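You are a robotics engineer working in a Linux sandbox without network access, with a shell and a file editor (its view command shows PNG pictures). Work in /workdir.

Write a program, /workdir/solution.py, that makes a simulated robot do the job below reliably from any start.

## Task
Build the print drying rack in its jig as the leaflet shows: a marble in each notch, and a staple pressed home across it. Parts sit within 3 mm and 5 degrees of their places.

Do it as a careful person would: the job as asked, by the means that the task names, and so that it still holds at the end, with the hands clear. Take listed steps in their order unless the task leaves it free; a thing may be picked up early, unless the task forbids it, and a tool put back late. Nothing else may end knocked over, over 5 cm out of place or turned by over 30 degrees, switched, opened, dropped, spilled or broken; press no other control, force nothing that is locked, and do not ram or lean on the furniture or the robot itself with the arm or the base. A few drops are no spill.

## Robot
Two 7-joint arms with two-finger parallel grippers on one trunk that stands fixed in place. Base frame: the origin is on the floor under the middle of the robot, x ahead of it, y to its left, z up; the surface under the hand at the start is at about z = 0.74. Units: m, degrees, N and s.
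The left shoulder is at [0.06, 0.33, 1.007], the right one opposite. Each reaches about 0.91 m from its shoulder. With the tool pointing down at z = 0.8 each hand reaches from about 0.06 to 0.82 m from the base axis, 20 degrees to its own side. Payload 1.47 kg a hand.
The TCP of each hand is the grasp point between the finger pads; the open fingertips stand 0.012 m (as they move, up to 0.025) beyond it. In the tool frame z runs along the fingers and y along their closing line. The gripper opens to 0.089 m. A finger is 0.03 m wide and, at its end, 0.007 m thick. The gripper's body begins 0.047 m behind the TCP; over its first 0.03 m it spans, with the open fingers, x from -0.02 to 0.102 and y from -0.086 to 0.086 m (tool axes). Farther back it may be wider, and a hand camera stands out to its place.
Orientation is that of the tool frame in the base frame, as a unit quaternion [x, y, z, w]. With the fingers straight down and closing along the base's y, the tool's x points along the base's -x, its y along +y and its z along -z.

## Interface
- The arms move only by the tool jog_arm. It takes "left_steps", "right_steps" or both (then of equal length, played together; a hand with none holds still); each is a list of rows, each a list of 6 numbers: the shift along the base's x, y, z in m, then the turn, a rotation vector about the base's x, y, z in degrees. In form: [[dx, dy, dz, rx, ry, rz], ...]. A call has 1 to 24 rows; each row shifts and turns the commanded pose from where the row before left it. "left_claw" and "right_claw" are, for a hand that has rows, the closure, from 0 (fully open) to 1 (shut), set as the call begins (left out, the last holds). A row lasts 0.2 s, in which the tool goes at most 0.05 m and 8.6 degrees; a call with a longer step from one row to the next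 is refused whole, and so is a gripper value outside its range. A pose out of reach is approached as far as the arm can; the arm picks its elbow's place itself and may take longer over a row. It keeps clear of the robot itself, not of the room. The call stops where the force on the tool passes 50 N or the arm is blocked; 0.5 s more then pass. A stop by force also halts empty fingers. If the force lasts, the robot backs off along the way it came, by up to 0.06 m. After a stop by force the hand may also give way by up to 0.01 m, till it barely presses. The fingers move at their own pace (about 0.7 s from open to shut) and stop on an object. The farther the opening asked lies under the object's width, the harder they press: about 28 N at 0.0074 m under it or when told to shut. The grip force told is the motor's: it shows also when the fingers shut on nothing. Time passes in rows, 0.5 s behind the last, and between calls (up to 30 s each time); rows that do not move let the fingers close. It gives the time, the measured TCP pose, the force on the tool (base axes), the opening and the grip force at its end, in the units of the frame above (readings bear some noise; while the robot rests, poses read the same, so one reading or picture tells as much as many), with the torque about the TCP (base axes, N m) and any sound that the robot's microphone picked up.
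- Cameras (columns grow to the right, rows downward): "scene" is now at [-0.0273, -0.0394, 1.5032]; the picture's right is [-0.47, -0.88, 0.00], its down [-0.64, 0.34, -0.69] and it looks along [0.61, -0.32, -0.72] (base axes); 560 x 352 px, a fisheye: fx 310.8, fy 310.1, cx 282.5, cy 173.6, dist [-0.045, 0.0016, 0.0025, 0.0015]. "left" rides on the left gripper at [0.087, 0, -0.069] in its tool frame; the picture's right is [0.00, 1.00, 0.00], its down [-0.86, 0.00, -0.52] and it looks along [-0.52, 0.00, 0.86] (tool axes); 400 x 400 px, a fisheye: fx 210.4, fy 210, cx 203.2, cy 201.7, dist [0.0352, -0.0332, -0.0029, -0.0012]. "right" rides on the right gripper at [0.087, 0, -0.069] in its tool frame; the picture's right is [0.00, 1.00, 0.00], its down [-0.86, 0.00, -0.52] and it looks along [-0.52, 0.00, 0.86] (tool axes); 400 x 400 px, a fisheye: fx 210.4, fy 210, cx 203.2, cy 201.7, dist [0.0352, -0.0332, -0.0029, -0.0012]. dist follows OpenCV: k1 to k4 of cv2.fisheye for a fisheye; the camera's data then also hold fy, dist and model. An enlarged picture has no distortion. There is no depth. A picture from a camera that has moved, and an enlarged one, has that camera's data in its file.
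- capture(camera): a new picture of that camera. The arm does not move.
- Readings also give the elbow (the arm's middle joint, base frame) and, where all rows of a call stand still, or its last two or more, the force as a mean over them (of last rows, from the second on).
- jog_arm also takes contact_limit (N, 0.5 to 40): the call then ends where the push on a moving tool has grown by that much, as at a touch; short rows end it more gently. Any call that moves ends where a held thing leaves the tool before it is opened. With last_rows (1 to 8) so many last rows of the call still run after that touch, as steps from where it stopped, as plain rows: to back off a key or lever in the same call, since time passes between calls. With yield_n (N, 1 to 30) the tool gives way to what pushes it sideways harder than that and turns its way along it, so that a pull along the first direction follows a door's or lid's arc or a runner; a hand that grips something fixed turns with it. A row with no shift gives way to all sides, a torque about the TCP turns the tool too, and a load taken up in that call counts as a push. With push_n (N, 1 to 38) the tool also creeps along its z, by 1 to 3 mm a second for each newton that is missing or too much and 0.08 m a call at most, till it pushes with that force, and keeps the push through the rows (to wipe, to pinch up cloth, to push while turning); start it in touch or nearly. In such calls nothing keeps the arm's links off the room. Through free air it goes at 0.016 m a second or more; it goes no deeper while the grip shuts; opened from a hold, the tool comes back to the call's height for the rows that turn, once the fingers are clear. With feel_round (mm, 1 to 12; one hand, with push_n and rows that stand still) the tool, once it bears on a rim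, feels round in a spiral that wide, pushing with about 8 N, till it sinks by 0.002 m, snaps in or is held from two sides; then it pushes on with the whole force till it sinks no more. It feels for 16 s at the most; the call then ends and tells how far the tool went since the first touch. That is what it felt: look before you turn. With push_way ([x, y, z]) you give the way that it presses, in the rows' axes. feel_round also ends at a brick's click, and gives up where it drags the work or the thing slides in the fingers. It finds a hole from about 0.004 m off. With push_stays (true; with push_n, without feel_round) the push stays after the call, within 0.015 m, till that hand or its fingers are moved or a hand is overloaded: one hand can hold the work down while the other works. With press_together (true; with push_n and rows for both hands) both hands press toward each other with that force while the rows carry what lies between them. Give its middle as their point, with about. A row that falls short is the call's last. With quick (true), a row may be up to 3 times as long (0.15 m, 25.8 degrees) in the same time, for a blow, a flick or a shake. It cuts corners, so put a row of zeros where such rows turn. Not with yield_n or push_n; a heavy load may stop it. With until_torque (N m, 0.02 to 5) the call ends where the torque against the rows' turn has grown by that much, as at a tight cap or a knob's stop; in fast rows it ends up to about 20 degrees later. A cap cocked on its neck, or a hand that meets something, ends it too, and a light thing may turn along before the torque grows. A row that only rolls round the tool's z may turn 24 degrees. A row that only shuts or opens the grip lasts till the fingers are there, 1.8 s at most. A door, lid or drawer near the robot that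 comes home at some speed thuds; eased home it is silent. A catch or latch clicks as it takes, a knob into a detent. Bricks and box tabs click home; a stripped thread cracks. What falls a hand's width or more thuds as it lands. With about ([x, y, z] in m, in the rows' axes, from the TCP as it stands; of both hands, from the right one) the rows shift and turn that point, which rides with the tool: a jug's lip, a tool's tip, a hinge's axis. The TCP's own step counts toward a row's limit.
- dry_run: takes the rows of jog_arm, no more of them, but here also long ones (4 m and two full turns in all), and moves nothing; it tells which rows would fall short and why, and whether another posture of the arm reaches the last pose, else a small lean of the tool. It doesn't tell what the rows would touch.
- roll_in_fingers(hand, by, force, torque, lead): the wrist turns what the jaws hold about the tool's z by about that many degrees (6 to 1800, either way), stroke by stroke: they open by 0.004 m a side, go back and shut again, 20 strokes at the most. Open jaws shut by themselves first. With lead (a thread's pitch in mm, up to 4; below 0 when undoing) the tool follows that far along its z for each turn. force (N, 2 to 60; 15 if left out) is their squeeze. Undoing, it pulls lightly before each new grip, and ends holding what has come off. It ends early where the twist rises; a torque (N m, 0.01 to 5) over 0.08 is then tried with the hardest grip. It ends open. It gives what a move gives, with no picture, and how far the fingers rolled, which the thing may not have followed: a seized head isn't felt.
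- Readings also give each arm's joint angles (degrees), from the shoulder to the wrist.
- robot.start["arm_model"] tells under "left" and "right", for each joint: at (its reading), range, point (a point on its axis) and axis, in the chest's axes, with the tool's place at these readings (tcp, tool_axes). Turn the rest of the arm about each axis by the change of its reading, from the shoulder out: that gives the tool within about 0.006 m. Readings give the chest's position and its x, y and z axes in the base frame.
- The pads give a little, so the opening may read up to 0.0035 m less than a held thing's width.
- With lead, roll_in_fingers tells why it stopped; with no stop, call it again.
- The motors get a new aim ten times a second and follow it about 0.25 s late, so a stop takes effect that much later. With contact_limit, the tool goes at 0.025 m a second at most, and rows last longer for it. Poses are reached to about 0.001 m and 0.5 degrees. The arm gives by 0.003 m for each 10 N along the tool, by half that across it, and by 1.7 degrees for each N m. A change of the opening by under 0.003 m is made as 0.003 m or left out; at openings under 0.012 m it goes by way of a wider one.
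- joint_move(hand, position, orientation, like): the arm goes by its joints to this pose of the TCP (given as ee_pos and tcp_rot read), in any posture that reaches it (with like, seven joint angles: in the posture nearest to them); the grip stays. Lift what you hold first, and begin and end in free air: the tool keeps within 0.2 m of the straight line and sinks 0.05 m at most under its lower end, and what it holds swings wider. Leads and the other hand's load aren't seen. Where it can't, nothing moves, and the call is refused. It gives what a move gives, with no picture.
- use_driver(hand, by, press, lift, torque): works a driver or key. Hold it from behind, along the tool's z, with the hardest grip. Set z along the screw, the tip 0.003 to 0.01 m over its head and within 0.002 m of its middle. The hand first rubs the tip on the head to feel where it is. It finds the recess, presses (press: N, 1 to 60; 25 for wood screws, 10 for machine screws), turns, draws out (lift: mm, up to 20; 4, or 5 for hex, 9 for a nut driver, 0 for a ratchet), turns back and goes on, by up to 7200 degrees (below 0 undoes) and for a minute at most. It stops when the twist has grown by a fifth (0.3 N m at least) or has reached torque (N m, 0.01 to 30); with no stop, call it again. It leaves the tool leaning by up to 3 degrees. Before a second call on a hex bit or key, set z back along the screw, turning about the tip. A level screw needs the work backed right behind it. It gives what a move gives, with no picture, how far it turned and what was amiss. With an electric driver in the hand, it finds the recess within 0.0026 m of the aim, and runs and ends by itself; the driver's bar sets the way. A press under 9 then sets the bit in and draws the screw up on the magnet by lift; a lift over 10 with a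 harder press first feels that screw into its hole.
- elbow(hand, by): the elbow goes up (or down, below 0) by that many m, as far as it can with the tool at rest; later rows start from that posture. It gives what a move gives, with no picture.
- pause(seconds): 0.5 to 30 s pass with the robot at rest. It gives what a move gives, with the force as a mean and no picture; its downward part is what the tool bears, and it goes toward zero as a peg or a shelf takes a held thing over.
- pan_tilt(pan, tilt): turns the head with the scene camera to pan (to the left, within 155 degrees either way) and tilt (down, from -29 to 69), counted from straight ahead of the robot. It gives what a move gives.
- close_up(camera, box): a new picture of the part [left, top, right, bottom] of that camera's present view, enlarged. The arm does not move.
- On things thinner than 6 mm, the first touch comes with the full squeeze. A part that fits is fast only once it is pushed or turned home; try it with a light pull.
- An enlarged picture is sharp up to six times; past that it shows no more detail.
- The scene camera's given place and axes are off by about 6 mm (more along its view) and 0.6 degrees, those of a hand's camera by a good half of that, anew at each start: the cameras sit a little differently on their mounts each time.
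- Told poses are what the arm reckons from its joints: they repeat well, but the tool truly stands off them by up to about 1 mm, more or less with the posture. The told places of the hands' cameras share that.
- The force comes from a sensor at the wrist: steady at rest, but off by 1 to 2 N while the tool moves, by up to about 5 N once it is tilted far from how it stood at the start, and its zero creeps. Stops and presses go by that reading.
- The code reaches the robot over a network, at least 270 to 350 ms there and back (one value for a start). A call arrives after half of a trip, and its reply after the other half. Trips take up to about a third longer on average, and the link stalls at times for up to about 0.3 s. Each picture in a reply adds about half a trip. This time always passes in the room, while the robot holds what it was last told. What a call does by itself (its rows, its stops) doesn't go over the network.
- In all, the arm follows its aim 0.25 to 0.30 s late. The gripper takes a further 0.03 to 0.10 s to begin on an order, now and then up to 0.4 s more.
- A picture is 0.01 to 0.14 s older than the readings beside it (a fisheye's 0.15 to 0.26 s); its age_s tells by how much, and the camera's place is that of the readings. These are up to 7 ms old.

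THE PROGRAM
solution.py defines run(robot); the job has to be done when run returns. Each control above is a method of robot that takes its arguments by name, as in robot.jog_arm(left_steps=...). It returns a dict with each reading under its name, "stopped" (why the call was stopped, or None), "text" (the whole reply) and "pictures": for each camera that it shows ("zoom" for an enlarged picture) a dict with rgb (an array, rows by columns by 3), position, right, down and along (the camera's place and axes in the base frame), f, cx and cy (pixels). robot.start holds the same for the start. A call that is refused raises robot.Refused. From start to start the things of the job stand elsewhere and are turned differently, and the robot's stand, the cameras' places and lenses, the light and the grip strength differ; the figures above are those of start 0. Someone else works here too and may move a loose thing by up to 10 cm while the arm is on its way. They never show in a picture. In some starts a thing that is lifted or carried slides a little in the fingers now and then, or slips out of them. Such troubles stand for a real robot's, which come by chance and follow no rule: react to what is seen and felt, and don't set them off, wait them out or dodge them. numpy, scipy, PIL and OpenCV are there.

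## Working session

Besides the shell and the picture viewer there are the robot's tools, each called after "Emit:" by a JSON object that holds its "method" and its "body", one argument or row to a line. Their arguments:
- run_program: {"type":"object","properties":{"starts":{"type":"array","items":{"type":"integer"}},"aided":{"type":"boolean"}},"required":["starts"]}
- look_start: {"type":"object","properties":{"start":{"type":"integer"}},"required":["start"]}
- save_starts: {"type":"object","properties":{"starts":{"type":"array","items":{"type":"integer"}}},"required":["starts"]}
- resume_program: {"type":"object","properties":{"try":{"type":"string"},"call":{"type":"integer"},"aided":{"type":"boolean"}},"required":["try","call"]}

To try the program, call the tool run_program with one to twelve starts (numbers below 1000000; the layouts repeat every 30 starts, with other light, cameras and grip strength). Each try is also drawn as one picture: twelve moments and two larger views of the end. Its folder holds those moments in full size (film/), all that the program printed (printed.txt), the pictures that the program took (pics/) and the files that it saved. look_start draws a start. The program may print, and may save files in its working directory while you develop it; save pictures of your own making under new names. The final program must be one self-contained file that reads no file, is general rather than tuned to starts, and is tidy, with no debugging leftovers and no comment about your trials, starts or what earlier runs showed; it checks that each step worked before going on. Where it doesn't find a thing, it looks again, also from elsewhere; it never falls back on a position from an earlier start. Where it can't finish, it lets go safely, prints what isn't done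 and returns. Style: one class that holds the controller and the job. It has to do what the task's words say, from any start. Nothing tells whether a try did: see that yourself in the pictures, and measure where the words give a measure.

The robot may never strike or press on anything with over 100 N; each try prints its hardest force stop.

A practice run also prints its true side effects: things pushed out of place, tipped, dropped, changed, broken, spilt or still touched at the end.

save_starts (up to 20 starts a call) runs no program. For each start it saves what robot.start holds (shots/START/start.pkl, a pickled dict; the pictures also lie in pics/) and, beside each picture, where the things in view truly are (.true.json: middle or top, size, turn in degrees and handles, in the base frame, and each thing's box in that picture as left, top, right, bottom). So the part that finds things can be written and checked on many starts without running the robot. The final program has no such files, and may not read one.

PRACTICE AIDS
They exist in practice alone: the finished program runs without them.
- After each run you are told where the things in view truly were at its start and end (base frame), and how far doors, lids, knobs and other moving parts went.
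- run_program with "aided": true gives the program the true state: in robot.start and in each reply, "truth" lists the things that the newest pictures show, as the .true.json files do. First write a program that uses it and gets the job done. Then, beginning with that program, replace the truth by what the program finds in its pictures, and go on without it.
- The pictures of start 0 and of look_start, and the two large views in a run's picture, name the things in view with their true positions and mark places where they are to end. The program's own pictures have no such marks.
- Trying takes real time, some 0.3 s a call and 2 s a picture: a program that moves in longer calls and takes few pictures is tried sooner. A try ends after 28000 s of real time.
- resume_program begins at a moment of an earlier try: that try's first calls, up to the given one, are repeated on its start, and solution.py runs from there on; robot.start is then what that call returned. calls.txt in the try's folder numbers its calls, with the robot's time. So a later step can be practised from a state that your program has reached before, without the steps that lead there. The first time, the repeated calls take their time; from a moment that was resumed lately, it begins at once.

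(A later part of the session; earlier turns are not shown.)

View /tmp/s233.png

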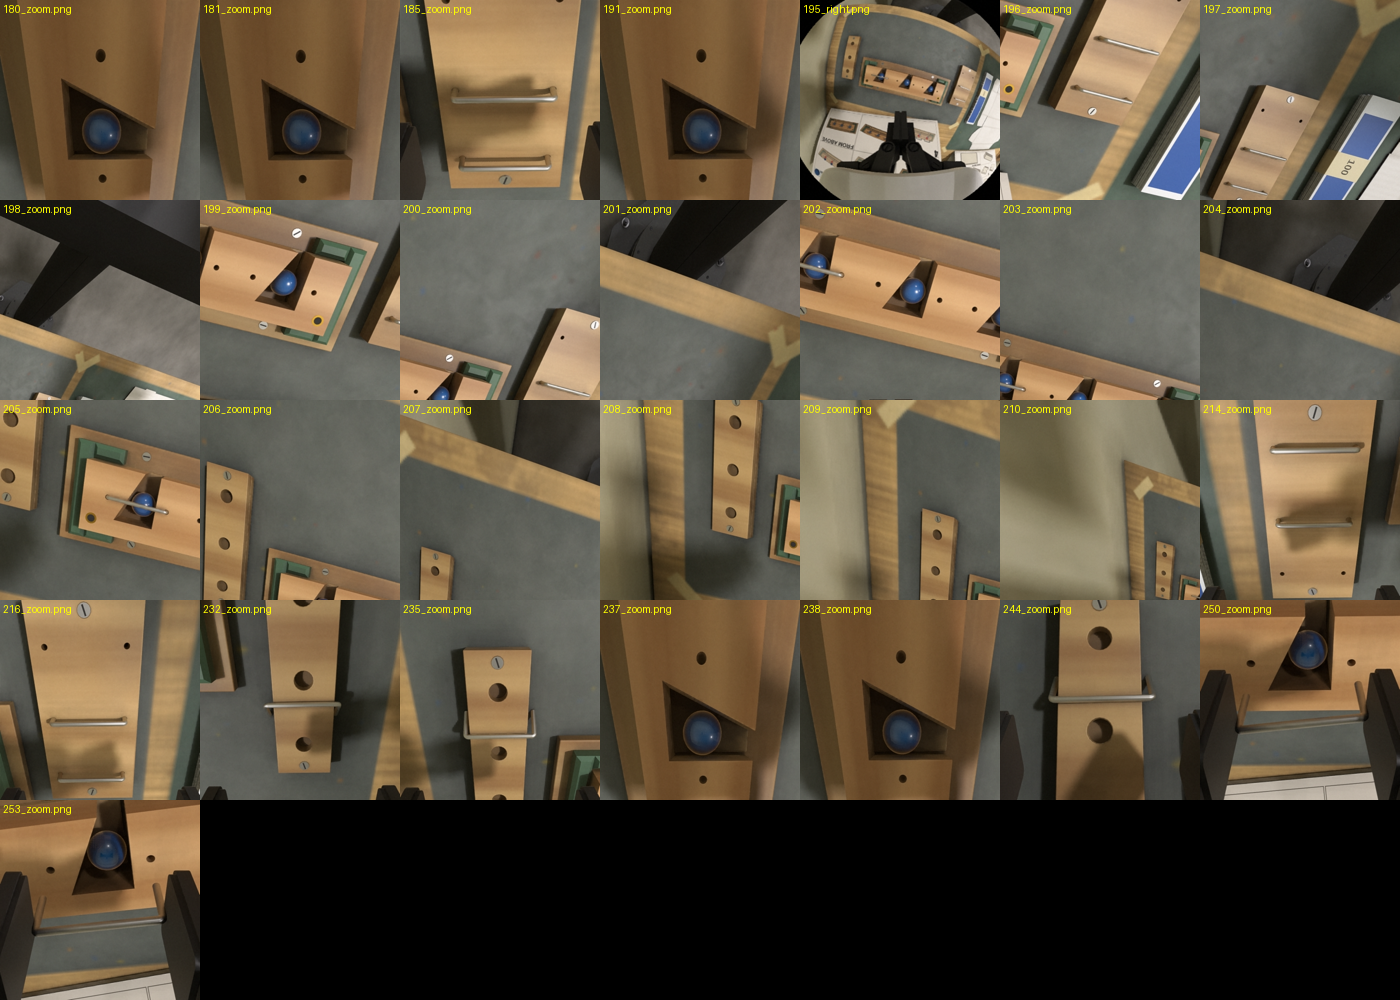

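View /tmp/s210.png

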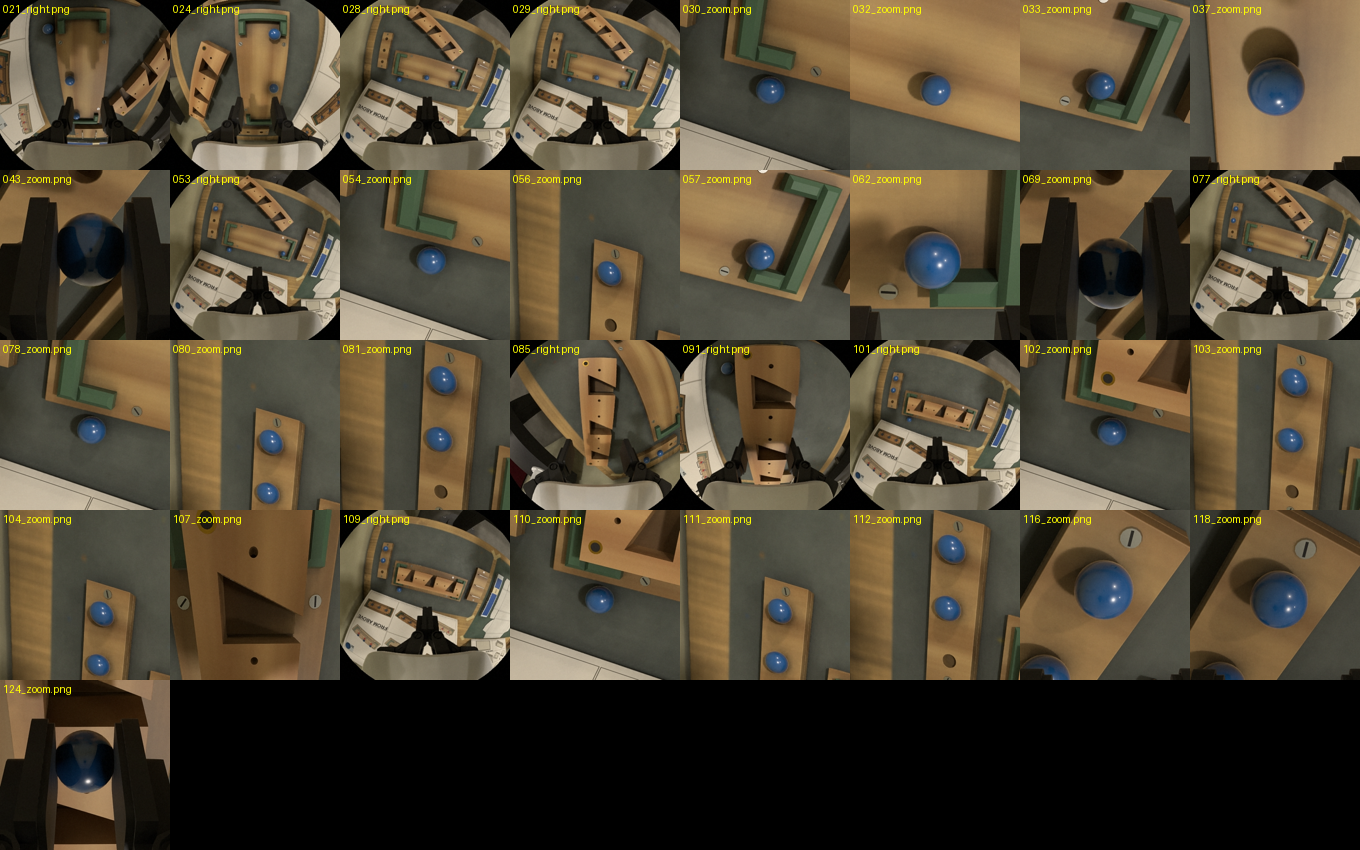

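Emit:
{"method": "run_program", "body": {
  "starts": [234,235,236,237,238,239,40417,118262,273905,501133,742748,936591]
}}

```text
start 234: the program ran to its end; ended at 456 s after 204 calls; force stops 0; side effects: none; picture: runs/035_start234/film.png
truly, at the start (base frame, m): notched rail middle [0.514, -0.102, 0.753], turned -96.0 degrees; blue marble middle [0.623, -0.394, 0.764], turned 56.0 degrees; blue marble middle [0.501, -0.38, 0.75], turned 55.0 degrees; blue marble middle [0.604, -0.124, 0.75], turned 10.0 degrees; white sample box right front ear middle [0.578, 0.187, 0.741], turned to -0.0 degrees (shut 90.0, open 0.0); blue bundle middle [0.665, 0.105, 0.748], turned 0.0 degrees
truly, at the end (base frame, m): notched rail middle [0.685, -0.204, 0.762], turned -90.0 degrees; blue marble middle [0.683, -0.201, 0.763], turned 134.0 degrees; blue marble middle [0.683, -0.278, 0.763], turned 100.0 degrees; blue marble middle [0.682, -0.126, 0.763], turned 70.0 degrees; wire staple middle [0.682, -0.28, 0.768], turned -90.0 degrees; wire staple middle [0.682, -0.204, 0.768], turned -90.0 degrees; wire staple middle [0.682, -0.128, 0.768], turned -90.0 degrees; drying rack leaflet middle [0.842, -0.209, 0.873], turned -91.0 degrees; blue bundle middle [0.665, 0.105, 0.748], turned 0.0 degrees; white sample box inner wall middle [0.518, 0.34, 0.741], turned to -0.0 degrees (shut 90.0, open 0.0); white sample box wall top middle [0.547, 0.34, 0.741], turned to -0.0 degrees (shut 90.0, open 0.0); white sample box front wall middle [0.577, 0.34, 0.741], turned to -0.0 degrees (shut 90.0, open 0.0); white sample box right front ear middle [0.578, 0.187, 0.741], turned to -0.0 degrees (shut 90.0, open 0.0); white sample box right side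 middle [0.665, 0.187, 0.741], turned to 0.0 degrees (shut 90.0, open 0.0); white sample box right back ear middle [0.753, 0.187, 0.741], turned to 0.0 degrees (shut 90.0, open 0.0); white sample box middle [0.665, 0.34, 0.741], turned -90.0 degrees
truly, parts that move: white sample box right front ear turns from 90 (shut) to 0 (open) degrees: -0 at the start, -0 to -0 on the way, -0 at the end; white sample box inner wall turns from 90 (shut) to 0 (open) degrees: -0 at the start, -0 to -0 on the way, -0 at the end; white sample box wall top turns from 90 (shut) to 0 (open) degrees: -0 at the start, -0 to -0 on the way, -0 at the end; white sample box front wall turns from 90 (shut) to 0 (open) degrees: -0 at the start, -0 to -0 on the way, -0 at the end; white sample box right side turns from 90 (shut) to 0 (open) degrees: 0 at the start, 0 to 0 on the way, 0 at the end; white sample box left front ear turns from 90 (shut) to 0 (open) degrees: -0 at the start, -0 to -0 on the way, -0 at the end; white sample box right back ear turns from 90 (shut) to 0 (open) degrees: 0 at the start, 0 to 0 on the way, 0 at the end; white sample box right lid wing turns from 90 (shut) to 0 (open) degrees: 0 at the start, 0 to 0 on the way, 0 at the end

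start 235: the program ran to its end; ended at 676 s after 290 calls; force stops 0; side effects: none; picture: runs/035_start235/film.png
truly, at the start (base frame, m): notched rail middle [0.385, -0.319, 0.753], turned 90.0 degrees; blue marble middle [0.609, -0.312, 0.75], turned -150.0 degrees; blue marble middle [0.623, -0.467, 0.75], turned -80.0 degrees; blue marble middle [0.61, -0.396, 0.75], turned 156.0 degrees; wire staple middle [0.45, -0.105, 0.757], turned -90.0 degrees; wire staple middle [0.495, -0.105, 0.757], turned -90.0 degrees; wire staple middle [0.54, -0.105, 0.757], turned -90.0 degrees; blue bundle middle [0.515, 0.005, 0.748], turned 0.0 degrees; white sample box right side middle [0.515, 0.087, 0.741], turned to 0.0 degrees (shut 90.0, open 0.0); white sample box right front ear middle [0.428, 0.087, 0.741], turned to -0.0 degrees (shut 90.0, open 0.0); white sample box right back ear middle [0.603, 0.087, 0.741], turned to 0.0 degrees (shut 90.0, open 0.0); white sample box right lid wing middle [0.689, 0.099, 0.741], turned to 0.0 degrees (shut 90.0, open 0.0); white sample box middle [0.515, 0.24, 0.741], turned -90.0 degrees; white sample box front wall middle [0.427, 0.24, 0.741], turned to -0.0 degrees (shut 90.0, open 0.0); white sample box wall top middle [0.397, 0.24, 0.741], turned to -0.0 degrees (shut 90.0, open 0.0); white sample box back wall middle [0.603, 0.24, 0.741], turned to -0.0 degrees (shut 90.0, open 0.0)
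truly, at the end (base frame, m): notched rail middle [0.535, -0.304, 0.762], turned -90.0 degrees; blue marble middle [0.532, -0.226, 0.763], turned -60.0 degrees; blue marble middle [0.533, -0.378, 0.763], turned -81.0 degrees; blue marble middle [0.533, -0.302, 0.763], turned -114.0 degrees; wire staple middle [0.532, -0.38, 0.768], turned -90.0 degrees; wire staple middle [0.532, -0.304, 0.768], turned -90.0 degrees; wire staple middle [0.476, -0.495, 0.749], turned -89.0 degrees; white sample box inner wall middle [0.368, 0.24, 0.741], turned to -0.0 degrees (shut 90.0, open 0.0); white sample box wall top middle [0.397, 0.24, 0.741], turned to -0.0 degrees (shut 90.0, open 0.0); white sample box front wall middle [0.427, 0.24, 0.741], turned to -0.0 degrees (shut 90.0, open 0.0); white sample box left front ear middle [0.428, 0.393, 0.741], turned to -0.0 degrees (shut 90.0, open 0.0); white sample box middle [0.515, 0.24, 0.741], turned -90.0 degrees; white sample box left side middle [0.515, 0.393, 0.741], turned to 0.0 degrees (shut 90.0, open 0.0); white sample box right front ear middle [0.428, 0.087, 0.741], turned to -0.0 degrees (shut 90.0, open 0.0); white sample box back wall middle [0.603, 0.24, 0.741], turned to -0.0 degrees (shut 90.0, open 0.0); white sample box right side middle [0.515, 0.087, 0.741], turned to 0.0 degrees (shut 90.0, open 0.0)
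truly, parts that move: white sample box right side turns from 90 (shut) to 0 (open) degrees: 0 at the start, 0 to 0 on the way, 0 at the end; white sample box right front ear turns from 90 (shut) to 0 (open) degrees: -0 at the start, -0 to -0 on the way, -0 at the end; white sample box right back ear turns from 90 (shut) to 0 (open) degrees: 0 at the start, 0 to 0 on the way, 0 at the end; white sample box right lid wing turns from 90 (shut) to 0 (open) degrees: 0 at the start, 0 to 0 on the way, 0 at the end; white sample box front wall turns from 90 (shut) to 0 (open) degrees: -0 at the start, -0 to -0 on the way, -0 at the end; white sample box wall top turns from 90 (shut) to 0 (open) degrees: -0 at the start, -0 to -0 on the way, -0 at the end; white sample box back wall turns from 90 (shut) to 0 (open) degrees: -0 at the start, -0 to -0 on the way, -0 at the end; white sample box inner wall turns from 90 (shut) to 0 (open) degrees: -0 at the start, -0 to -0 on the way, -0 at the end
Stopped, as the arm has no clear way. Not done: the left staple, the last check.

start 236: the program ran to its end; ended at 500 s after 222 calls; force stops 0; side effects: none; picture: runs/035_start236/film.png
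truly, at the start (base frame, m): notched rail middle [0.429, -0.242, 0.753], turned -90.0 degrees; blue marble middle [0.575, -0.178, 0.759], turned -92.0 degrees; blue marble middle [0.641, -0.375, 0.75], turned -171.0 degrees; blue marble middle [0.523, -0.252, 0.75], turned 119.0 degrees; wire staple middle [0.5, -0.005, 0.757], turned -90.0 degrees; wire staple middle [0.545, -0.005, 0.757], turned -90.0 degrees; wire staple middle [0.59, -0.005, 0.757], turned -90.0 degrees; blue bundle middle [0.565, 0.105, 0.748], turned 0.0 degrees; white sample box right front ear middle [0.478, 0.187, 0.741], turned to -0.0 degrees (shut 90.0, open 0.0); white sample box right side middle [0.565, 0.187, 0.741], turned to 0.0 degrees (shut 90.0, open 0.0); white sample box right back ear middle [0.653, 0.187, 0.741], turned to 0.0 degrees (shut 90.0, open 0.0); drying rack leaflet middle [0.845, -0.212, 0.873], turned -91.0 degrees
truly, at the end (base frame, m): notched rail middle [0.585, -0.205, 0.762], turned -90.0 degrees; blue marble middle [0.583, -0.279, 0.763], turned -97.0 degrees; blue marble middle [0.583, -0.203, 0.763], turned 129.0 degrees; blue marble middle [0.583, -0.127, 0.763], turned -150.0 degrees; wire staple middle [0.582, -0.281, 0.768], turned -90.0 degrees; wire staple middle [0.582, -0.205, 0.768], turned -90.0 degrees; wire staple middle [0.581, -0.129, 0.768], turned -90.0 degrees; drying rack leaflet middle [0.845, -0.212, 0.873], turned -91.0 degrees; white sample box inner wall middle [0.418, 0.34, 0.741], turned to -0.0 degrees (shut 90.0, open 0.0); white sample box wall top middle [0.447, 0.34, 0.741], turned to -0.0 degrees (shut 90.0, open 0.0); white sample box front wall middle [0.477, 0.34, 0.741], turned to -0.0 degrees (shut 90.0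, open 0.0); white sample box right front ear middle [0.478, 0.187, 0.741], turned to -0.0 degrees (shut 90.0, open 0.0); blue bundle middle [0.565, 0.105, 0.748], turned 0.0 degrees; white sample box middle [0.565, 0.34, 0.741], turned -90.0 degrees; white sample box right side middle [0.565, 0.187, 0.741], turned to 0.0 degrees (shut 90.0, open 0.0); white sample box left front ear middle [0.478, 0.493, 0.741], turned to -0.0 degrees (shut 90.0, open 0.0)
truly, parts that move: white sample box right front ear turns from 90 (shut) to 0 (open) degrees: -0 at the start, -0 to -0 on the way, -0 at the end; white sample box right side turns from 90 (shut) to 0 (open) degrees: 0 at the start, 0 to 0 on the way, 0 at the end; white sample box right back ear turns from 90 (shut) to 0 (open) degrees: 0 at the start, 0 to 0 on the way, 0 at the end; white sample box inner wall turns from 90 (shut) to 0 (open) degrees: -0 at the start, -0 to -0 on the way, -0 at the end; white sample box wall top turns from 90 (shut) to 0 (open) degrees: -0 at the start, -0 to -0 on the way, -0 at the end; white sample box front wall turns from 90 (shut) to 0 (open) degrees: -0 at the start, -0 to -0 on the way, -0 at the end; white sample box left front ear turns from 90 (shut) to 0 (open) degrees: -0 at the start, -0 to -0 on the way, -0 at the end; white sample box back wall turns from 90 (shut) to 0 (open) degrees: -0 at the start, -0 to -0 on the way, -0 at the end

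start 237: the program ran to its end; ended at 434 s after 193 calls; force stops 0; side effects: none; picture: runs/035_start237/film.png
truly, at the start (base frame, m): notched rail middle [0.458, -0.244, 0.753], turned -84.0 degrees; blue marble middle [0.669, -0.22, 0.75], turned -167.0 degrees; blue marble middle [0.52, -0.184, 0.75], turned 81.0 degrees; blue marble middle [0.494, -0.385, 0.75], turned 17.0 degrees; wire staple middle [0.5, -0.055, 0.757], turned -90.0 degrees; wire staple middle [0.545, -0.055, 0.757], turned -90.0 degrees; white sample box right front ear middle [0.478, 0.137, 0.741], turned to -0.0 degrees (shut 90.0, open 0.0); blue bundle middle [0.565, 0.055, 0.748], turned 0.0 degrees; white sample box right side middle [0.565, 0.137, 0.741], turned to 0.0 degrees (shut 90.0, open 0.0); white sample box right back ear middle [0.653, 0.137, 0.741], turned to 0.0 degrees (shut 90.0, open 0.0); white sample box wall top middle [0.447, 0.29, 0.741], turned to -0.0 degrees (shut 90.0, open 0.0); white sample box front wall middle [0.477, 0.29, 0.741], turned to -0.0 degrees (shut 90.0, open 0.0); white sample box inner wall middle [0.418, 0.29, 0.741], turned to -0.0 degrees (shut 90.0, open 0.0); white sample box middle [0.565, 0.29, 0.741], turned -90.0 degrees; white sample box right lid wing middle [0.739, 0.149, 0.741], turned to 0.0 degrees (shut 90.0, open 0.0); white sample box back wall middle [0.653, 0.29, 0.741], turned to -0.0 degrees (shut 90.0, open 0.0)
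truly, at the end (base frame, m): notched rail middle [0.585, -0.254, 0.762], turned -90.0 degrees; blue marble middle [0.583, -0.252, 0.763], turned -167.0 degrees; blue marble middle [0.583, -0.175, 0.763], turned 171.0 degrees; blue marble middle [0.583, -0.328, 0.763], turned 17.0 degrees; wire staple middle [0.582, -0.33, 0.768], turned -90.0 degrees; wire staple middle [0.582, -0.254, 0.768], turned -90.0 degrees; wire staple middle [0.582, -0.178, 0.768], turned -90.0 degrees; drying rack leaflet middle [0.841, -0.282, 0.873], turned -83.0 degrees; white sample box inner wall middle [0.418, 0.29, 0.741], turned to -0.0 degrees (shut 90.0, open 0.0); white sample box wall top middle [0.447, 0.29, 0.741], turned to -0.0 degrees (shut 90.0, open 0.0); white sample box front wall middle [0.477, 0.29, 0.741], turned to -0.0 degrees (shut 90.0, open 0.0); blue bundle middle [0.565, 0.055, 0.748], turned 0.0 degrees; white sample box right front ear middle [0.478, 0.137, 0.741], turned to -0.0 degrees (shut 90.0, open 0.0); white sample box middle [0.565, 0.29, 0.741], turned -90.0 degrees; white sample box left front ear middle [0.478, 0.443, 0.741], turned to -0.0 degrees (shut 90.0, open 0.0); white sample box right side middle [0.565, 0.137, 0.741], turned to 0.0 degrees (shut 90.0, open 0.0)
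truly, parts that move: white sample box right front ear turns from 90 (shut) to 0 (open) degrees: -0 at the start, -0 to -0 on the way, -0 at the end; white sample box right side turns from 90 (shut) to 0 (open) degrees: 0 at the start, 0 to 0 on the way, 0 at the end; white sample box right back ear turns from 90 (shut) to 0 (open) degrees: 0 at the start, 0 to 0 on the way, 0 at the end; white sample box wall top turns from 90 (shut) to 0 (open) degrees: -0 at the start, -0 to -0 on the way, -0 at the end; white sample box front wall turns from 90 (shut) to 0 (open) degrees: -0 at the start, -0 to -0 on the way, -0 at the end; white sample box inner wall turns from 90 (shut) to 0 (open) degrees: -0 at the start, -0 to -0 on the way, -0 at the end; white sample box right lid wing turns from 90 (shut) to 0 (open) degrees: 0 at the start, 0 to 0 on the way, 0 at the end; white sample box back wall turns from 90 (shut) to 0 (open) degrees: -0 at the start, -0 to -0 on the way, -0 at the end

start 238: the program ran to its end; ended at 488 s after 208 calls; force stops 0; side effects: none; picture: runs/035_start238/film.png
truly, at the start (base frame, m): notched rail middle [0.488, -0.186, 0.753], turned -95.0 degrees; blue marble middle [0.637, -0.416, 0.75], turned -121.0 degrees; blue marble middle [0.393, -0.134, 0.75], turned 84.0 degrees; blue marble middle [0.455, -0.431, 0.75], turned 132.0 degrees; wire staple middle [0.5, -0.005, 0.757], turned -90.0 degrees; wire staple middle [0.545, -0.005, 0.757], turned -90.0 degrees; wire staple middle [0.59, -0.005, 0.757], turned -90.0 degrees; blue bundle middle [0.565, 0.105, 0.748], turned 0.0 degrees; white sample box right front ear middle [0.478, 0.187, 0.741], turned to -0.0 degrees (shut 90.0, open 0.0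); white sample box right side middle [0.565, 0.187, 0.741], turned to 0.0 degrees (shut 90.0, open 0.0); white sample box right back ear middle [0.653, 0.187, 0.741], turned to 0.0 degrees (shut 90.0, open 0.0); white sample box front wall middle [0.477, 0.34, 0.741], turned to -0.0 degrees (shut 90.0, open 0.0); white sample box wall top middle [0.447, 0.34, 0.741], turned to -0.0 degrees (shut 90.0, open 0.0); white sample box inner wall middle [0.418, 0.34, 0.741], turned to -0.0 degrees (shut 90.0, open 0.0); white sample box middle [0.565, 0.34, 0.741], turned -90.0 degrees; white sample box right lid wing middle [0.739, 0.199, 0.741], turned to 0.0 degrees (shut 90.0, open 0.0)
truly, at the end (base frame, m): notched rail middle [0.585, -0.205, 0.762], turned -90.0 degrees; blue marble middle [0.583, -0.125, 0.763], turned -31.0 degrees; blue marble middle [0.583, -0.277, 0.763], turned 84.0 degrees; blue marble middle [0.583, -0.202, 0.763], turned -2.0 degrees; wire staple middle [0.582, -0.281, 0.768], turned -90.0 degrees; wire staple middle [0.582, -0.205, 0.768], turned -90.0 degrees; wire staple middle [0.582, -0.129, 0.768], turned -90.0 degrees; drying rack leaflet middle [0.832, -0.171, 0.873], turned -102.0 degrees; white sample box inner wall middle [0.418, 0.34, 0.741], turned to -0.0 degrees (shut 90.0, open 0.0); white sample box wall top middle [0.447, 0.34, 0.741], turned to -0.0 degrees (shut 90.0, open 0.0); white sample box front wall middle [0.477, 0.34, 0.741], turned to -0.0 degrees (shut 90.0, open 0.0); white sample box right front ear middle [0.478, 0.187, 0.741], turned to -0.0 degrees (shut 90.0, open 0.0); blue bundle middle [0.565, 0.105, 0.748], turned 0.0 degrees; white sample box middle [0.565, 0.34, 0.741], turned -90.0 degrees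; white sample box right side middle [0.565, 0.187, 0.741], turned to 0.0 degrees (shut 90.0, open 0.0); white sample box left front ear middle [0.478, 0.493, 0.741], turned to -0.0 degrees (shut 90.0, open 0.0)
truly, parts that move: white sample box right front ear turns from 90 (shut) to 0 (open) degrees: -0 at the start, -0 to -0 on the way, -0 at the end; white sample box right side turns from 90 (shut) to 0 (open) degrees: 0 at the start, 0 to 0 on the way, 0 at the end; white sample box right back ear turns from 90 (shut) to 0 (open) degrees: 0 at the start, 0 to 0 on the way, 0 at the end; white sample box front wall turns from 90 (shut) to 0 (open) degrees: -0 at the start, -0 to -0 on the way, -0 at the end; white sample box wall top turns from 90 (shut) to 0 (open) degrees: -0 at the start, -0 to -0 on the way, -0 at the end; white sample box inner wall turns from 90 (shut) to 0 (open) degrees: -0 at the start, -0 to -0 on the way, -0 at the end; white sample box right lid wing turns from 90 (shut) to 0 (open) degrees: 0 at the start, 0 to 0 on the way, 0 at the end; white sample box left front ear turns from 90 (shut) to 0 (open) degrees: -0 at the start, -0 to -0 on the way, -0 at the end

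start 239: the program ran to its end; ended at 462 s after 199 calls; force stops 0; side effects: none; picture: runs/035_start239/film.png
truly, at the start (base frame, m): notched rail middle [0.507, -0.22, 0.753], turned 63.0 degrees; blue marble middle [0.458, -0.371, 0.75], turned -160.0 degrees; blue marble middle [0.718, -0.068, 0.75], turned -49.0 degrees; blue marble middle [0.698, -0.243, 0.75], turned -154.0 degrees; wire staple middle [0.55, -0.005, 0.757], turned -90.0 degrees; wire staple middle [0.595, -0.005, 0.757], turned -90.0 degrees; white sample box right front ear middle [0.528, 0.187, 0.741], turned to -0.0 degrees (shut 90.0, open 0.0); blue bundle middle [0.615, 0.105, 0.748], turned 0.0 degrees; white sample box right side middle [0.615, 0.187, 0.741], turned to 0.0 degrees (shut 90.0, open 0.0); white sample box inner wall middle [0.468, 0.34, 0.741], turned to -0.0 degrees (shut 90.0, open 0.0); white sample box wall top middle [0.497, 0.34, 0.741], turned to -0.0 degrees (shut 90.0, open 0.0); white sample box front wall middle [0.527, 0.34, 0.741], turned to -0.0 degrees (shut 90.0, open 0.0); white sample box right back ear middle [0.703, 0.187, 0.741], turned to 0.0 degrees (shut 90.0, open 0.0); white sample box middle [0.615, 0.34, 0.741], turned -90.0 degrees; white sample box back wall middle [0.703, 0.34, 0.741], turned to -0.0 degrees (shut 90.0, open 0.0)
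truly, at the end (base frame, m): notched rail middle [0.636, -0.204, 0.762], turned -90.0 degrees; blue marble middle [0.634, -0.278, 0.763], turned -160.0 degrees; blue marble middle [0.634, -0.203, 0.763], turned -49.0 degrees; blue marble middle [0.634, -0.125, 0.763], turned -64.0 degrees; wire staple middle [0.633, -0.28, 0.768], turned -90.0 degrees; wire staple middle [0.633, -0.204, 0.768], turned -90.0 degrees; wire staple middle [0.633, -0.128, 0.768], turned -90.0 degrees; drying rack leaflet middle [0.891, -0.2, 0.873], turned -100.0 degrees; white sample box inner wall middle [0.468, 0.34, 0.741], turned to -0.0 degrees (shut 90.0, open 0.0); blue bundle middle [0.615, 0.105, 0.748], turned 0.0 degrees; white sample box wall top middle [0.497, 0.34, 0.741], turned to -0.0 degrees (shut 90.0, open 0.0); white sample box front wall middle [0.527, 0.34, 0.741], turned to -0.0 degrees (shut 90.0, open 0.0); white sample box right front ear middle [0.528, 0.187, 0.741], turned to -0.0 degrees (shut 90.0, open 0.0); white sample box middle [0.615, 0.34, 0.741], turned -90.0 degrees; white sample box right side middle [0.615, 0.187, 0.741], turned to 0.0 degrees (shut 90.0, open 0.0); white sample box left front ear middle [0.528, 0.493, 0.741], turned to -0.0 degrees (shut 90.0, open 0.0)
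truly, parts that move: white sample box right front ear turns from 90 (shut) to 0 (open) degrees: -0 at the start, -0 to -0 on the way, -0 at the end; white sample box right side turns from 90 (shut) to 0 (open) degrees: 0 at the start, 0 to 0 on the way, 0 at the end; white sample box inner wall turns from 90 (shut) to 0 (open) degrees: -0 at the start, -0 to -0 on the way, -0 at the end; white sample box wall top turns from 90 (shut) to 0 (open) degrees: -0 at the start, -0 to -0 on the way, -0 at the end; white sample box front wall turns from 90 (shut) to 0 (open) degrees: -0 at the start, -0 to -0 on the way, -0 at the end; white sample box right back ear turns from 90 (shut) to 0 (open) degrees: 0 at the start, 0 to 0 on the way, 0 at the end; white sample box back wall turns from 90 (shut) to 0 (open) degrees: -0 at the start, -0 to -0 on the way, -0 at the end; white sample box left front ear turns from 90 (shut) to 0 (open) degrees: -0 at the start, -0 to -0 on the way, -0 at the end

start 40417: the program ran to its end; ended at 500 s after 225 calls; force stops 0; side effects: none; picture: runs/035_start40417/film.png
truly, at the start (base frame, m): notched rail middle [0.474, -0.308, 0.753], turned 87.0 degrees; blue marble middle [0.568, -0.545, 0.75], turned -21.0 degrees; blue marble middle [0.599, -0.263, 0.759], turned -15.0 degrees; blue marble middle [0.571, -0.436, 0.75], turned -164.0 degrees; wire staple middle [0.55, -0.105, 0.757], turned -90.0 degrees; wire staple middle [0.595, -0.105, 0.757], turned -90.0 degrees; white sample box right front ear middle [0.528, 0.087, 0.741], turned to -0.0 degrees (shut 90.0, open 0.0); blue bundle middle [0.615, 0.005, 0.748], turned 0.0 degrees; white sample box right side middle [0.615, 0.087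, 0.741], turned to 0.0 degrees (shut 90.0, open 0.0); white sample box inner wall middle [0.468, 0.24, 0.741], turned to -0.0 degrees (shut 90.0, open 0.0); white sample box wall top middle [0.497, 0.24, 0.741], turned to -0.0 degrees (shut 90.0, open 0.0); white sample box front wall middle [0.527, 0.24, 0.741], turned to -0.0 degrees (shut 90.0, open 0.0); white sample box right back ear middle [0.703, 0.087, 0.741], turned to 0.0 degrees (shut 90.0, open 0.0); white sample box middle [0.615, 0.24, 0.741], turned -90.0 degrees; drying rack leaflet middle [0.798, -0.345, 0.873], turned -92.0 degrees
truly, at the end (base frame, m): notched rail middle [0.635, -0.305, 0.762], turned -90.0 degrees; blue marble middle [0.633, -0.302, 0.763], turned 160.0 degrees; blue marble middle [0.634, -0.379, 0.763], turned -15.0 degrees; blue marble middle [0.634, -0.227, 0.763], turned -74.0 degrees; wire staple middle [0.632, -0.381, 0.768], turned -90.0 degrees; wire staple middle [0.632, -0.305, 0.768], turned -89.0 degrees; wire staple middle [0.632, -0.229, 0.768], turned -90.0 degrees; drying rack leaflet middle [0.798, -0.345, 0.873], turned -92.0 degrees; white sample box inner wall middle [0.468, 0.24, 0.741], turned to -0.0 degrees (shut 90.0, open 0.0); white sample box wall top middle [0.497, 0.24, 0.741], turned to -0.0 degrees (shut 90.0, open 0.0); blue bundle middle [0.615, 0.005, 0.748], turned 0.0 degrees; white sample box front wall middle [0.527, 0.24, 0.741], turned to -0.0 degrees (shut 90.0, open 0.0); white sample box left front ear middle [0.528, 0.393, 0.741], turned to -0.0 degrees (shut 90.0, open 0.0); white sample box right front ear middle [0.528, 0.087, 0.741], turned to -0.0 degrees (shut 90.0, open 0.0); white sample box middle [0.615, 0.24, 0.741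], turned -90.0 degrees; white sample box left side middle [0.615, 0.393, 0.741], turned to 0.0 degrees (shut 90.0, open 0.0)
truly, parts that move: white sample box right front ear turns from 90 (shut) to 0 (open) degrees: -0 at the start, -0 to -0 on the way, -0 at the end; white sample box right side turns from 90 (shut) to 0 (open) degrees: 0 at the start, 0 to 0 on the way, 0 at the end; white sample box inner wall turns from 90 (shut) to 0 (open) degrees: -0 at the start, -0 to -0 on the way, -0 at the end; white sample box wall top turns from 90 (shut) to 0 (open) degrees: -0 at the start, -0 to -0 on the way, -0 at the end; white sample box front wall turns from 90 (shut) to 0 (open) degrees: -0 at the start, -0 to -0 on the way, -0 at the end; white sample box right back ear turns from 90 (shut) to 0 (open) degrees: 0 at the start, 0 to 0 on the way, 0 at the end; white sample box left front ear turns from 90 (shut) to 0 (open) degrees: -0 at the start, -0 to -0 on the way, -0 at the end; white sample box left side turns from 90 (shut) to 0 (open) degrees: 0 at the start, 0 to 0 on the way, 0 at the end

start 118262: the program ran to its end; ended at 466 s after 195 calls; force stops 0; side effects: none; picture: runs/035_start118262/film.png
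truly, at the start (base frame, m): notched rail middle [0.506, -0.19, 0.753], turned -94.0 degrees; blue marble middle [0.744, -0.453, 0.75], turned -53.0 degrees; blue marble middle [0.624, -0.202, 0.75], turned 178.0 degrees; blue marble middle [0.607, -0.472, 0.75], turned 112.0 degrees; wire staple middle [0.6, -0.005, 0.757], turned -90.0 degrees; wire staple middle [0.645, -0.005, 0.757], turned -90.0 degrees; white sample box right front ear middle [0.578, 0.187, 0.741], turned to -0.0 degrees (shut 90.0, open 0.0); white sample box inner wall middle [0.518, 0.34, 0.741], turned to -0.0 degrees (shut 90.0, open 0.0); blue bundle middle [0.665, 0.105, 0.748], turned 0.0 degrees; white sample box wall top middle [0.547, 0.34, 0.741], turned to -0.0 degrees (shut 90.0, open 0.0); white sample box right side middle [0.665, 0.187, 0.741], turned to 0.0 degrees (shut 90.0, open 0.0); white sample box front wall middle [0.577, 0.34, 0.741], turned to -0.0 degrees (shut 90.0, open 0.0)
truly, at the end (base frame, m): notched rail middle [0.685, -0.205, 0.762], turned -90.0 degrees; blue marble middle [0.683, -0.278, 0.763], turned 127.0 degrees; blue marble middle [0.683, -0.126, 0.763], turned -92.0 degrees; blue marble middle [0.683, -0.203, 0.763], turned -66.0 degrees; wire staple middle [0.682, -0.281, 0.768], turned -89.0 degrees; wire staple middle [0.682, -0.205, 0.768], turned -89.0 degrees; wire staple middle [0.682, -0.129, 0.768], turned -89.0 degrees; drying rack leaflet middle [0.888, -0.16, 0.873], turned -99.0 degrees; blue bundle middle [0.665, 0.105, 0.748], turned 0.0 degrees; white sample box inner wall middle [0.518, 0.34, 0.741], turned to -0.0 degrees (shut 90.0, open 0.0); white sample box wall top middle [0.547, 0.34, 0.741], turned to -0.0 degrees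 (shut 90.0, open 0.0); white sample box front wall middle [0.577, 0.34, 0.741], turned to -0.0 degrees (shut 90.0, open 0.0); white sample box right front ear middle [0.578, 0.187, 0.741], turned to -0.0 degrees (shut 90.0, open 0.0); white sample box right side middle [0.665, 0.187, 0.741], turned to 0.0 degrees (shut 90.0, open 0.0); white sample box right back ear middle [0.753, 0.187, 0.741], turned to 0.0 degrees (shut 90.0, open 0.0); white sample box middle [0.665, 0.34, 0.741], turned -90.0 degrees
truly, parts that move: white sample box right front ear turns from 90 (shut) to 0 (open) degrees: -0 at the start, -0 to -0 on the way, -0 at the end; white sample box inner wall turns from 90 (shut) to 0 (open) degrees: -0 at the start, -0 to -0 on the way, -0 at the end; white sample box wall top turns from 90 (shut) to 0 (open) degrees: -0 at the start, -0 to -0 on the way, -0 at the end; white sample box right side turns from 90 (shut) to 0 (open) degrees: 0 at the start, 0 to 0 on the way, 0 at the end; white sample box front wall turns from 90 (shut) to 0 (open) degrees: -0 at the start, -0 to -0 on the way, -0 at the end; white sample box left front ear turns from 90 (shut) to 0 (open) degrees: -0 at the start, -0 to -0 on the way, -0 at the end; white sample box right back ear turns from 90 (shut) to 0 (open) degrees: 0 at the start, 0 to 0 on the way, 0 at the end; white sample box right lid wing turns from 90 (shut) to 0 (open) degrees: 0 at the start, 0 to 0 on the way, 0 at the end

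start 273905: the program ran to its end; ended at 518 s after 219 calls; force stops 0; side effects: none; picture: runs/035_start273905/film.png
truly, at the start (base frame, m): notched rail middle [0.442, -0.213, 0.753], turned 90.0 degrees; blue marble middle [0.61, -0.233, 0.75], turned -157.0 degrees; blue marble middle [0.425, -0.446, 0.75], turned -127.0 degrees; blue marble middle [0.542, -0.228, 0.759], turned 57.0 degrees; wire staple middle [0.45, -0.005, 0.757], turned -90.0 degrees; wire staple middle [0.495, -0.005, 0.757], turned -90.0 degrees; wire staple middle [0.54, -0.005, 0.757], turned -90.0 degrees; blue bundle middle [0.515, 0.105, 0.748], turned 0.0 degrees; white sample box right front ear middle [0.428, 0.187, 0.741], turned to -0.0 degrees (shut 90.0, open 0.0); white sample box right side middle [0.515, 0.187, 0.741], turned to 0.0 degrees (shut 90.0, open 0.0); white sample box right back ear middle [0.603, 0.187, 0.741], turned to 0.0 degrees (shut 90.0, open 0.0); white sample box right lid wing middle [0.689, 0.199, 0.741], turned to 0.0 degrees (shut 90.0, open 0.0); white sample box front wall middle [0.427, 0.34, 0.741], turned to -0.0 degrees (shut 90.0, open 0.0); white sample box middle [0.515, 0.34, 0.741], turned -90.0 degrees; white sample box wall top middle [0.397, 0.34, 0.741], turned to -0.0 degrees (shut 90.0, open 0.0); white sample box inner wall middle [0.368, 0.34, 0.741], turned to -0.0 degrees (shut 90.0, open 0.0)
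truly, at the end (base frame, m): notched rail middle [0.535, -0.205, 0.762], turned -90.0 degrees; blue marble middle [0.533, -0.126, 0.763], turned -67.0 degrees; blue marble middle [0.534, -0.202, 0.763], turned 52.0 degrees; blue marble middle [0.533, -0.277, 0.763], turned 59.0 degrees; wire staple middle [0.532, -0.281, 0.768], turned -90.0 degrees; wire staple middle [0.532, -0.205, 0.768], turned -90.0 degrees; wire staple middle [0.533, -0.129, 0.768], turned -90.0 degrees; drying rack leaflet middle [0.77, -0.191, 0.873], turned -90.0 degrees; white sample box inner wall middle [0.368, 0.34, 0.741], turned to -0.0 degrees (shut 90.0, open 0.0); white sample box wall top middle [0.397, 0.34, 0.741], turned to -0.0 degrees (shut 90.0, open 0.0); white sample box front wall middle [0.427, 0.34, 0.741], turned to -0.0 degrees (shut 90.0, open 0.0); white sample box right front ear middle [0.428, 0.187, 0.741], turned to -0.0 degrees (shut 90.0, open 0.0); blue bundle middle [0.515, 0.105, 0.748], turned 0.0 degrees; white sample box middle [0.515, 0.34, 0.741], turned -90.0 degrees; white sample box right side middle [0.515, 0.187, 0.741], turned to 0.0 degrees (shut 90.0, open 0.0); white sample box left front ear middle [0.428, 0.493, 0.741], turned to -0.0 degrees (shut 90.0, open 0.0)
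truly, parts that move: white sample box right front ear turns from 90 (shut) to 0 (open) degrees: -0 at the start, -0 to -0 on the way, -0 at the end; white sample box right side turns from 90 (shut) to 0 (open) degrees: 0 at the start, 0 to 0 on the way, 0 at the end; white sample box right back ear turns from 90 (shut) to 0 (open) degrees: 0 at the start, 0 to 0 on the way, 0 at the end; white sample box right lid wing turns from 90 (shut) to 0 (open) degrees: 0 at the start, 0 to 0 on the way, 0 at the end; white sample box front wall turns from 90 (shut) to 0 (open) degrees: -0 at the start, -0 to -0 on the way, -0 at the end; white sample box wall top turns from 90 (shut) to 0 (open) degrees: -0 at the start, -0 to -0 on the way, -0 at the end; white sample box inner wall turns from 90 (shut) to 0 (open) degrees: -0 at the start, -0 to -0 on the way, -0 at the end; white sample box left front ear turns from 90 (shut) to 0 (open) degrees: -0 at the start, -0 to -0 on the way, -0 at the end

start 501133: the program ran to its end; ended at 547 s after 240 calls; force stops 0; side effects: none; picture: runs/035_start501133/film.png
truly, at the start (base frame, m): notched rail middle [0.366, -0.233, 0.753], turned -89.0 degrees; blue marble middle [0.575, -0.479, 0.75], turned -140.0 degrees; blue marble middle [0.523, -0.164, 0.759], turned 7.0 degrees; blue marble middle [0.517, -0.283, 0.759], turned 128.0 degrees; wire staple middle [0.45, -0.005, 0.757], turned -90.0 degrees; wire staple middle [0.495, -0.005, 0.757], turned -90.0 degrees; wire staple middle [0.54, -0.005, 0.757], turned -90.0 degrees; blue bundle middle [0.515, 0.105, 0.748], turned 0.0 degrees; white sample box right front ear middle [0.428, 0.187, 0.741], turned to -0.0 degrees (shut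 90.0, open 0.0); drying rack leaflet middle [0.768, -0.228, 0.873], turned -94.0 degrees; white sample box right side middle [0.515, 0.187, 0.741], turned to 0.0 degrees (shut 90.0, open 0.0); white sample box right back ear middle [0.603, 0.187, 0.741], turned to 0.0 degrees (shut 90.0, open 0.0)
truly, at the end (base frame, m): notched rail middle [0.536, -0.205, 0.762], turned -90.0 degrees; blue marble middle [0.533, -0.126, 0.763], turned -155.0 degrees; blue marble middle [0.533, -0.277, 0.763], turned 14.0 degrees; blue marble middle [0.534, -0.202, 0.763], turned 167.0 degrees; wire staple middle [0.533, -0.281, 0.768], turned -90.0 degrees; wire staple middle [0.533, -0.205, 0.768], turned -90.0 degrees; wire staple middle [0.532, -0.129, 0.768], turned -90.0 degrees; drying rack leaflet middle [0.768, -0.228, 0.873], turned -94.0 degrees; white sample box inner wall middle [0.368, 0.34, 0.741], turned to -0.0 degrees (shut 90.0, open 0.0); white sample box wall top middle [0.397, 0.34, 0.741], turned to -0.0 degrees (shut 90.0, open 0.0); white sample box front wall middle [0.427, 0.34, 0.741], turned to -0.0 degrees (shut 90.0, open 0.0); white sample box right front ear middle [0.428, 0.187, 0.741], turned to -0.0 degrees (shut 90.0, open 0.0); blue bundle middle [0.515, 0.105, 0.748], turned 0.0 degrees; white sample box middle [0.515, 0.34, 0.741], turned -90.0 degrees; white sample box right side middle [0.515, 0.187, 0.741], turned to 0.0 degrees (shut 90.0, open 0.0); white sample box left front ear middle [0.428, 0.493, 0.741], turned to -0.0 degrees (shut 90.0, open 0.0)
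truly, parts that move: white sample box right front ear turns from 90 (shut) to 0 (open) degrees: -0 at the start, -0 to -0 on the way, -0 at the end; white sample box right side turns from 90 (shut) to 0 (open) degrees: 0 at the start, 0 to 0 on the way, 0 at the end; white sample box right back ear turns from 90 (shut) to 0 (open) degrees: 0 at the start, 0 to 0 on the way, 0 at the end; white sample box inner wall turns from 90 (shut) to 0 (open) degrees: -0 at the start, -0 to -0 on the way, -0 at the end; white sample box wall top turns from 90 (shut) to 0 (open) degrees: -0 at the start, -0 to -0 on the way, -0 at the end; white sample box front wall turns from 90 (shut) to 0 (open) degrees: -0 at the start, -0 to -0 on the way, -0 at the end; white sample box left front ear turns from 90 (shut) to 0 (open) degrees: -0 at the start, -0 to -0 on the way, -0 at the end; white sample box back wall turns from 90 (shut) to 0 (open) degrees: -0 at the start, -0 to -0 on the way, -0 at the end

start 742748: the program ran to its end; ended at 465 s after 196 calls; force stops 0; side effects: none; picture: runs/035_start742748/film.png
truly, at the start (base frame, m): notched rail middle [0.516, -0.27, 0.753], turned -91.0 degrees; blue marble middle [0.573, -0.227, 0.75], turned -168.0 degrees; blue marble middle [0.556, -0.498, 0.75], turned -135.0 degrees; blue marble middle [0.445, -0.298, 0.75], turned -134.0 degrees; wire staple middle [0.55, -0.055, 0.757], turned -90.0 degrees; wire staple middle [0.595, -0.055, 0.757], turned -90.0 degrees; wire staple middle [0.64, -0.055, 0.757], turned -90.0 degrees; blue bundle middle [0.615, 0.055, 0.748], turned 0.0 degrees; white sample box right front ear middle [0.528, 0.137, 0.741], turned to -0.0 degrees (shut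 90.0, open 0.0); white sample box right side middle [0.615, 0.137, 0.741], turned to 0.0 degrees (shut 90.0, open 0.0); white sample box right back ear middle [0.703, 0.137, 0.741], turned to 0.0 degrees (shut 90.0, open 0.0); white sample box inner wall middle [0.468, 0.29, 0.741], turned to -0.0 degrees (shut 90.0, open 0.0); white sample box wall top middle [0.497, 0.29, 0.741], turned to -0.0 degrees (shut 90.0, open 0.0); white sample box front wall middle [0.527, 0.29, 0.741], turned to -0.0 degrees (shut 90.0, open 0.0); white sample box middle [0.615, 0.29, 0.741], turned -90.0 degrees
truly, at the end (base frame, m): notched rail middle [0.635, -0.255, 0.762], turned -90.0 degrees; blue marble middle [0.633, -0.176, 0.763], turned -79.0 degrees; blue marble middle [0.633, -0.253, 0.763], turned 43.0 degrees; blue marble middle [0.633, -0.328, 0.763], turned -134.0 degrees; wire staple middle [0.632, -0.331, 0.768], turned -89.0 degrees; wire staple middle [0.632, -0.255, 0.768], turned -89.0 degrees; wire staple middle [0.632, -0.179, 0.768], turned -89.0 degrees; drying rack leaflet middle [0.871, -0.306, 0.873], turned -86.0 degrees; white sample box inner wall middle [0.468, 0.29, 0.741], turned to -0.0 degrees (shut 90.0, open 0.0); white sample box wall top middle [0.497, 0.29, 0.741], turned to -0.0 degrees (shut 90.0, open 0.0); blue bundle middle [0.615, 0.055, 0.748], turned 0.0 degrees; white sample box front wall middle [0.527, 0.29, 0.741], turned to -0.0 degrees (shut 90.0, open 0.0); white sample box right front ear middle [0.528, 0.137, 0.741], turned to -0.0 degrees (shut 90.0, open 0.0); white sample box left front ear middle [0.528, 0.443, 0.741], turned to -0.0 degrees (shut 90.0, open 0.0); white sample box middle [0.615, 0.29, 0.741], turned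 -90.0 degrees; white sample box right side middle [0.615, 0.137, 0.741], turned to 0.0 degrees (shut 90.0, open 0.0)
truly, parts that move: white sample box right front ear turns from 90 (shut) to 0 (open) degrees: -0 at the start, -0 to -0 on the way, -0 at the end; white sample box right side turns from 90 (shut) to 0 (open) degrees: 0 at the start, 0 to 0 on the way, 0 at the end; white sample box right back ear turns from 90 (shut) to 0 (open) degrees: 0 at the start, 0 to 0 on the way, 0 at the end; white sample box inner wall turns from 90 (shut) to 0 (open) degrees: -0 at the start, -0 to -0 on the way, -0 at the end; white sample box wall top turns from 90 (shut) to 0 (open) degrees: -0 at the start, -0 to -0 on the way, -0 at the end; white sample box front wall turns from 90 (shut) to 0 (open) degrees: -0 at the start, -0 to -0 on the way, -0 at the end; white sample box left front ear turns from 90 (shut) to 0 (open) degrees: -0 at the start, -0 to -0 on the way, -0 at the end; white sample box left side turns from 90 (shut) to 0 (open) degrees: 0 at the start, 0 to 0 on the way, 0 at the end

start 936591: the program ran to its end; ended at 484 s after 211 calls; force stops 0; side effects: none; picture: runs/035_start936591/film.png
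truly, at the start (base frame, m): notched rail middle [0.4, -0.247, 0.753], turned 88.0 degrees; blue marble middle [0.339, -0.188, 0.75], turned 28.0 degrees; blue marble middle [0.525, -0.159, 0.759], turned -132.0 degrees; blue marble middle [0.467, -0.303, 0.75], turned -161.0 degrees; wire staple middle [0.45, -0.005, 0.757], turned -90.0 degrees; wire staple middle [0.495, -0.005, 0.757], turned -90.0 degrees; wire staple middle [0.54, -0.005, 0.757], turned -90.0 degrees; blue bundle middle [0.515, 0.105, 0.748], turned 0.0 degrees; white sample box right front ear middle [0.428, 0.187, 0.741], turned to -0.0 degrees (shut 90.0, open 0.0); white sample box right side middle [0.515, 0.187, 0.741], turned to 0.0 degrees (shut 90.0, open 0.0); white sample box right back ear middle [0.603, 0.187, 0.741], turned to 0.0 degrees (shut 90.0, open 0.0); white sample box right lid wing middle [0.689, 0.199, 0.741], turned to 0.0 degrees (shut 90.0, open 0.0); white sample box front wall middle [0.427, 0.34, 0.741], turned to -0.0 degrees (shut 90.0, open 0.0); white sample box middle [0.515, 0.34, 0.741], turned -90.0 degrees; white sample box wall top middle [0.397, 0.34, 0.741], turned to -0.0 degrees (shut 90.0, open 0.0); white sample box inner wall middle [0.368, 0.34, 0.741], turned to -0.0 degrees (shut 90.0, open 0.0)
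truly, at the end (base frame, m): notched rail middle [0.535, -0.205, 0.762], turned -90.0 degrees; blue marble middle [0.534, -0.278, 0.763], turned 28.0 degrees; blue marble middle [0.534, -0.202, 0.763], turned -133.0 degrees; blue marble middle [0.534, -0.126, 0.763], turned -71.0 degrees; wire staple middle [0.533, -0.281, 0.768], turned -90.0 degrees; wire staple middle [0.532, -0.205, 0.768], turned -90.0 degrees; wire staple middle [0.532, -0.129, 0.768], turned -90.0 degrees; drying rack leaflet middle [0.777, -0.2, 0.873], turned -108.0 degrees; white sample box inner wall middle [0.368, 0.34, 0.741], turned to -0.0 degrees (shut 90.0, open 0.0); white sample box wall top middle [0.397, 0.34, 0.741], turned to -0.0 degrees (shut 90.0, open 0.0); white sample box front wall middle [0.427, 0.34, 0.741], turned to -0.0 degrees (shut 90.0, open 0.0); white sample box right front ear middle [0.428, 0.187, 0.741], turned to -0.0 degrees (shut 90.0, open 0.0); blue bundle middle [0.515, 0.105, 0.748], turned 0.0 degrees; white sample box middle [0.515, 0.34, 0.741], turned -90.0 degrees; white sample box right side middle [0.515, 0.187, 0.741], turned to 0.0 degrees (shut 90.0, open 0.0); white sample box left front ear middle [0.428, 0.493, 0.741], turned to -0.0 degrees (shut 90.0, open 0.0)
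truly, parts that move: white sample box right front ear turns from 90 (shut) to 0 (open) degrees: -0 at the start, -0 to -0 on the way, -0 at the end; white sample box right side turns from 90 (shut) to 0 (open) degrees: 0 at the start, 0 to 0 on the way, 0 at the end; white sample box right back ear turns from 90 (shut) to 0 (open) degrees: 0 at the start, 0 to 0 on the way, 0 at the end; white sample box right lid wing turns from 90 (shut) to 0 (open) degrees: 0 at the start, 0 to 0 on the way, 0 at the end; white sample box front wall turns from 90 (shut) to 0 (open) degrees: -0 at the start, -0 to -0 on the way, -0 at the end; white sample box wall top turns from 90 (shut) to 0 (open) degrees: -0 at the start, -0 to -0 on the way, -0 at the end; white sample box inner wall turns from 90 (shut) to 0 (open) degrees: -0 at the start, -0 to -0 on the way, -0 at the end; white sample box left front ear turns from 90 (shut) to 0 (open) degrees: -0 at the start, -0 to -0 on the way, -0 at the end
```

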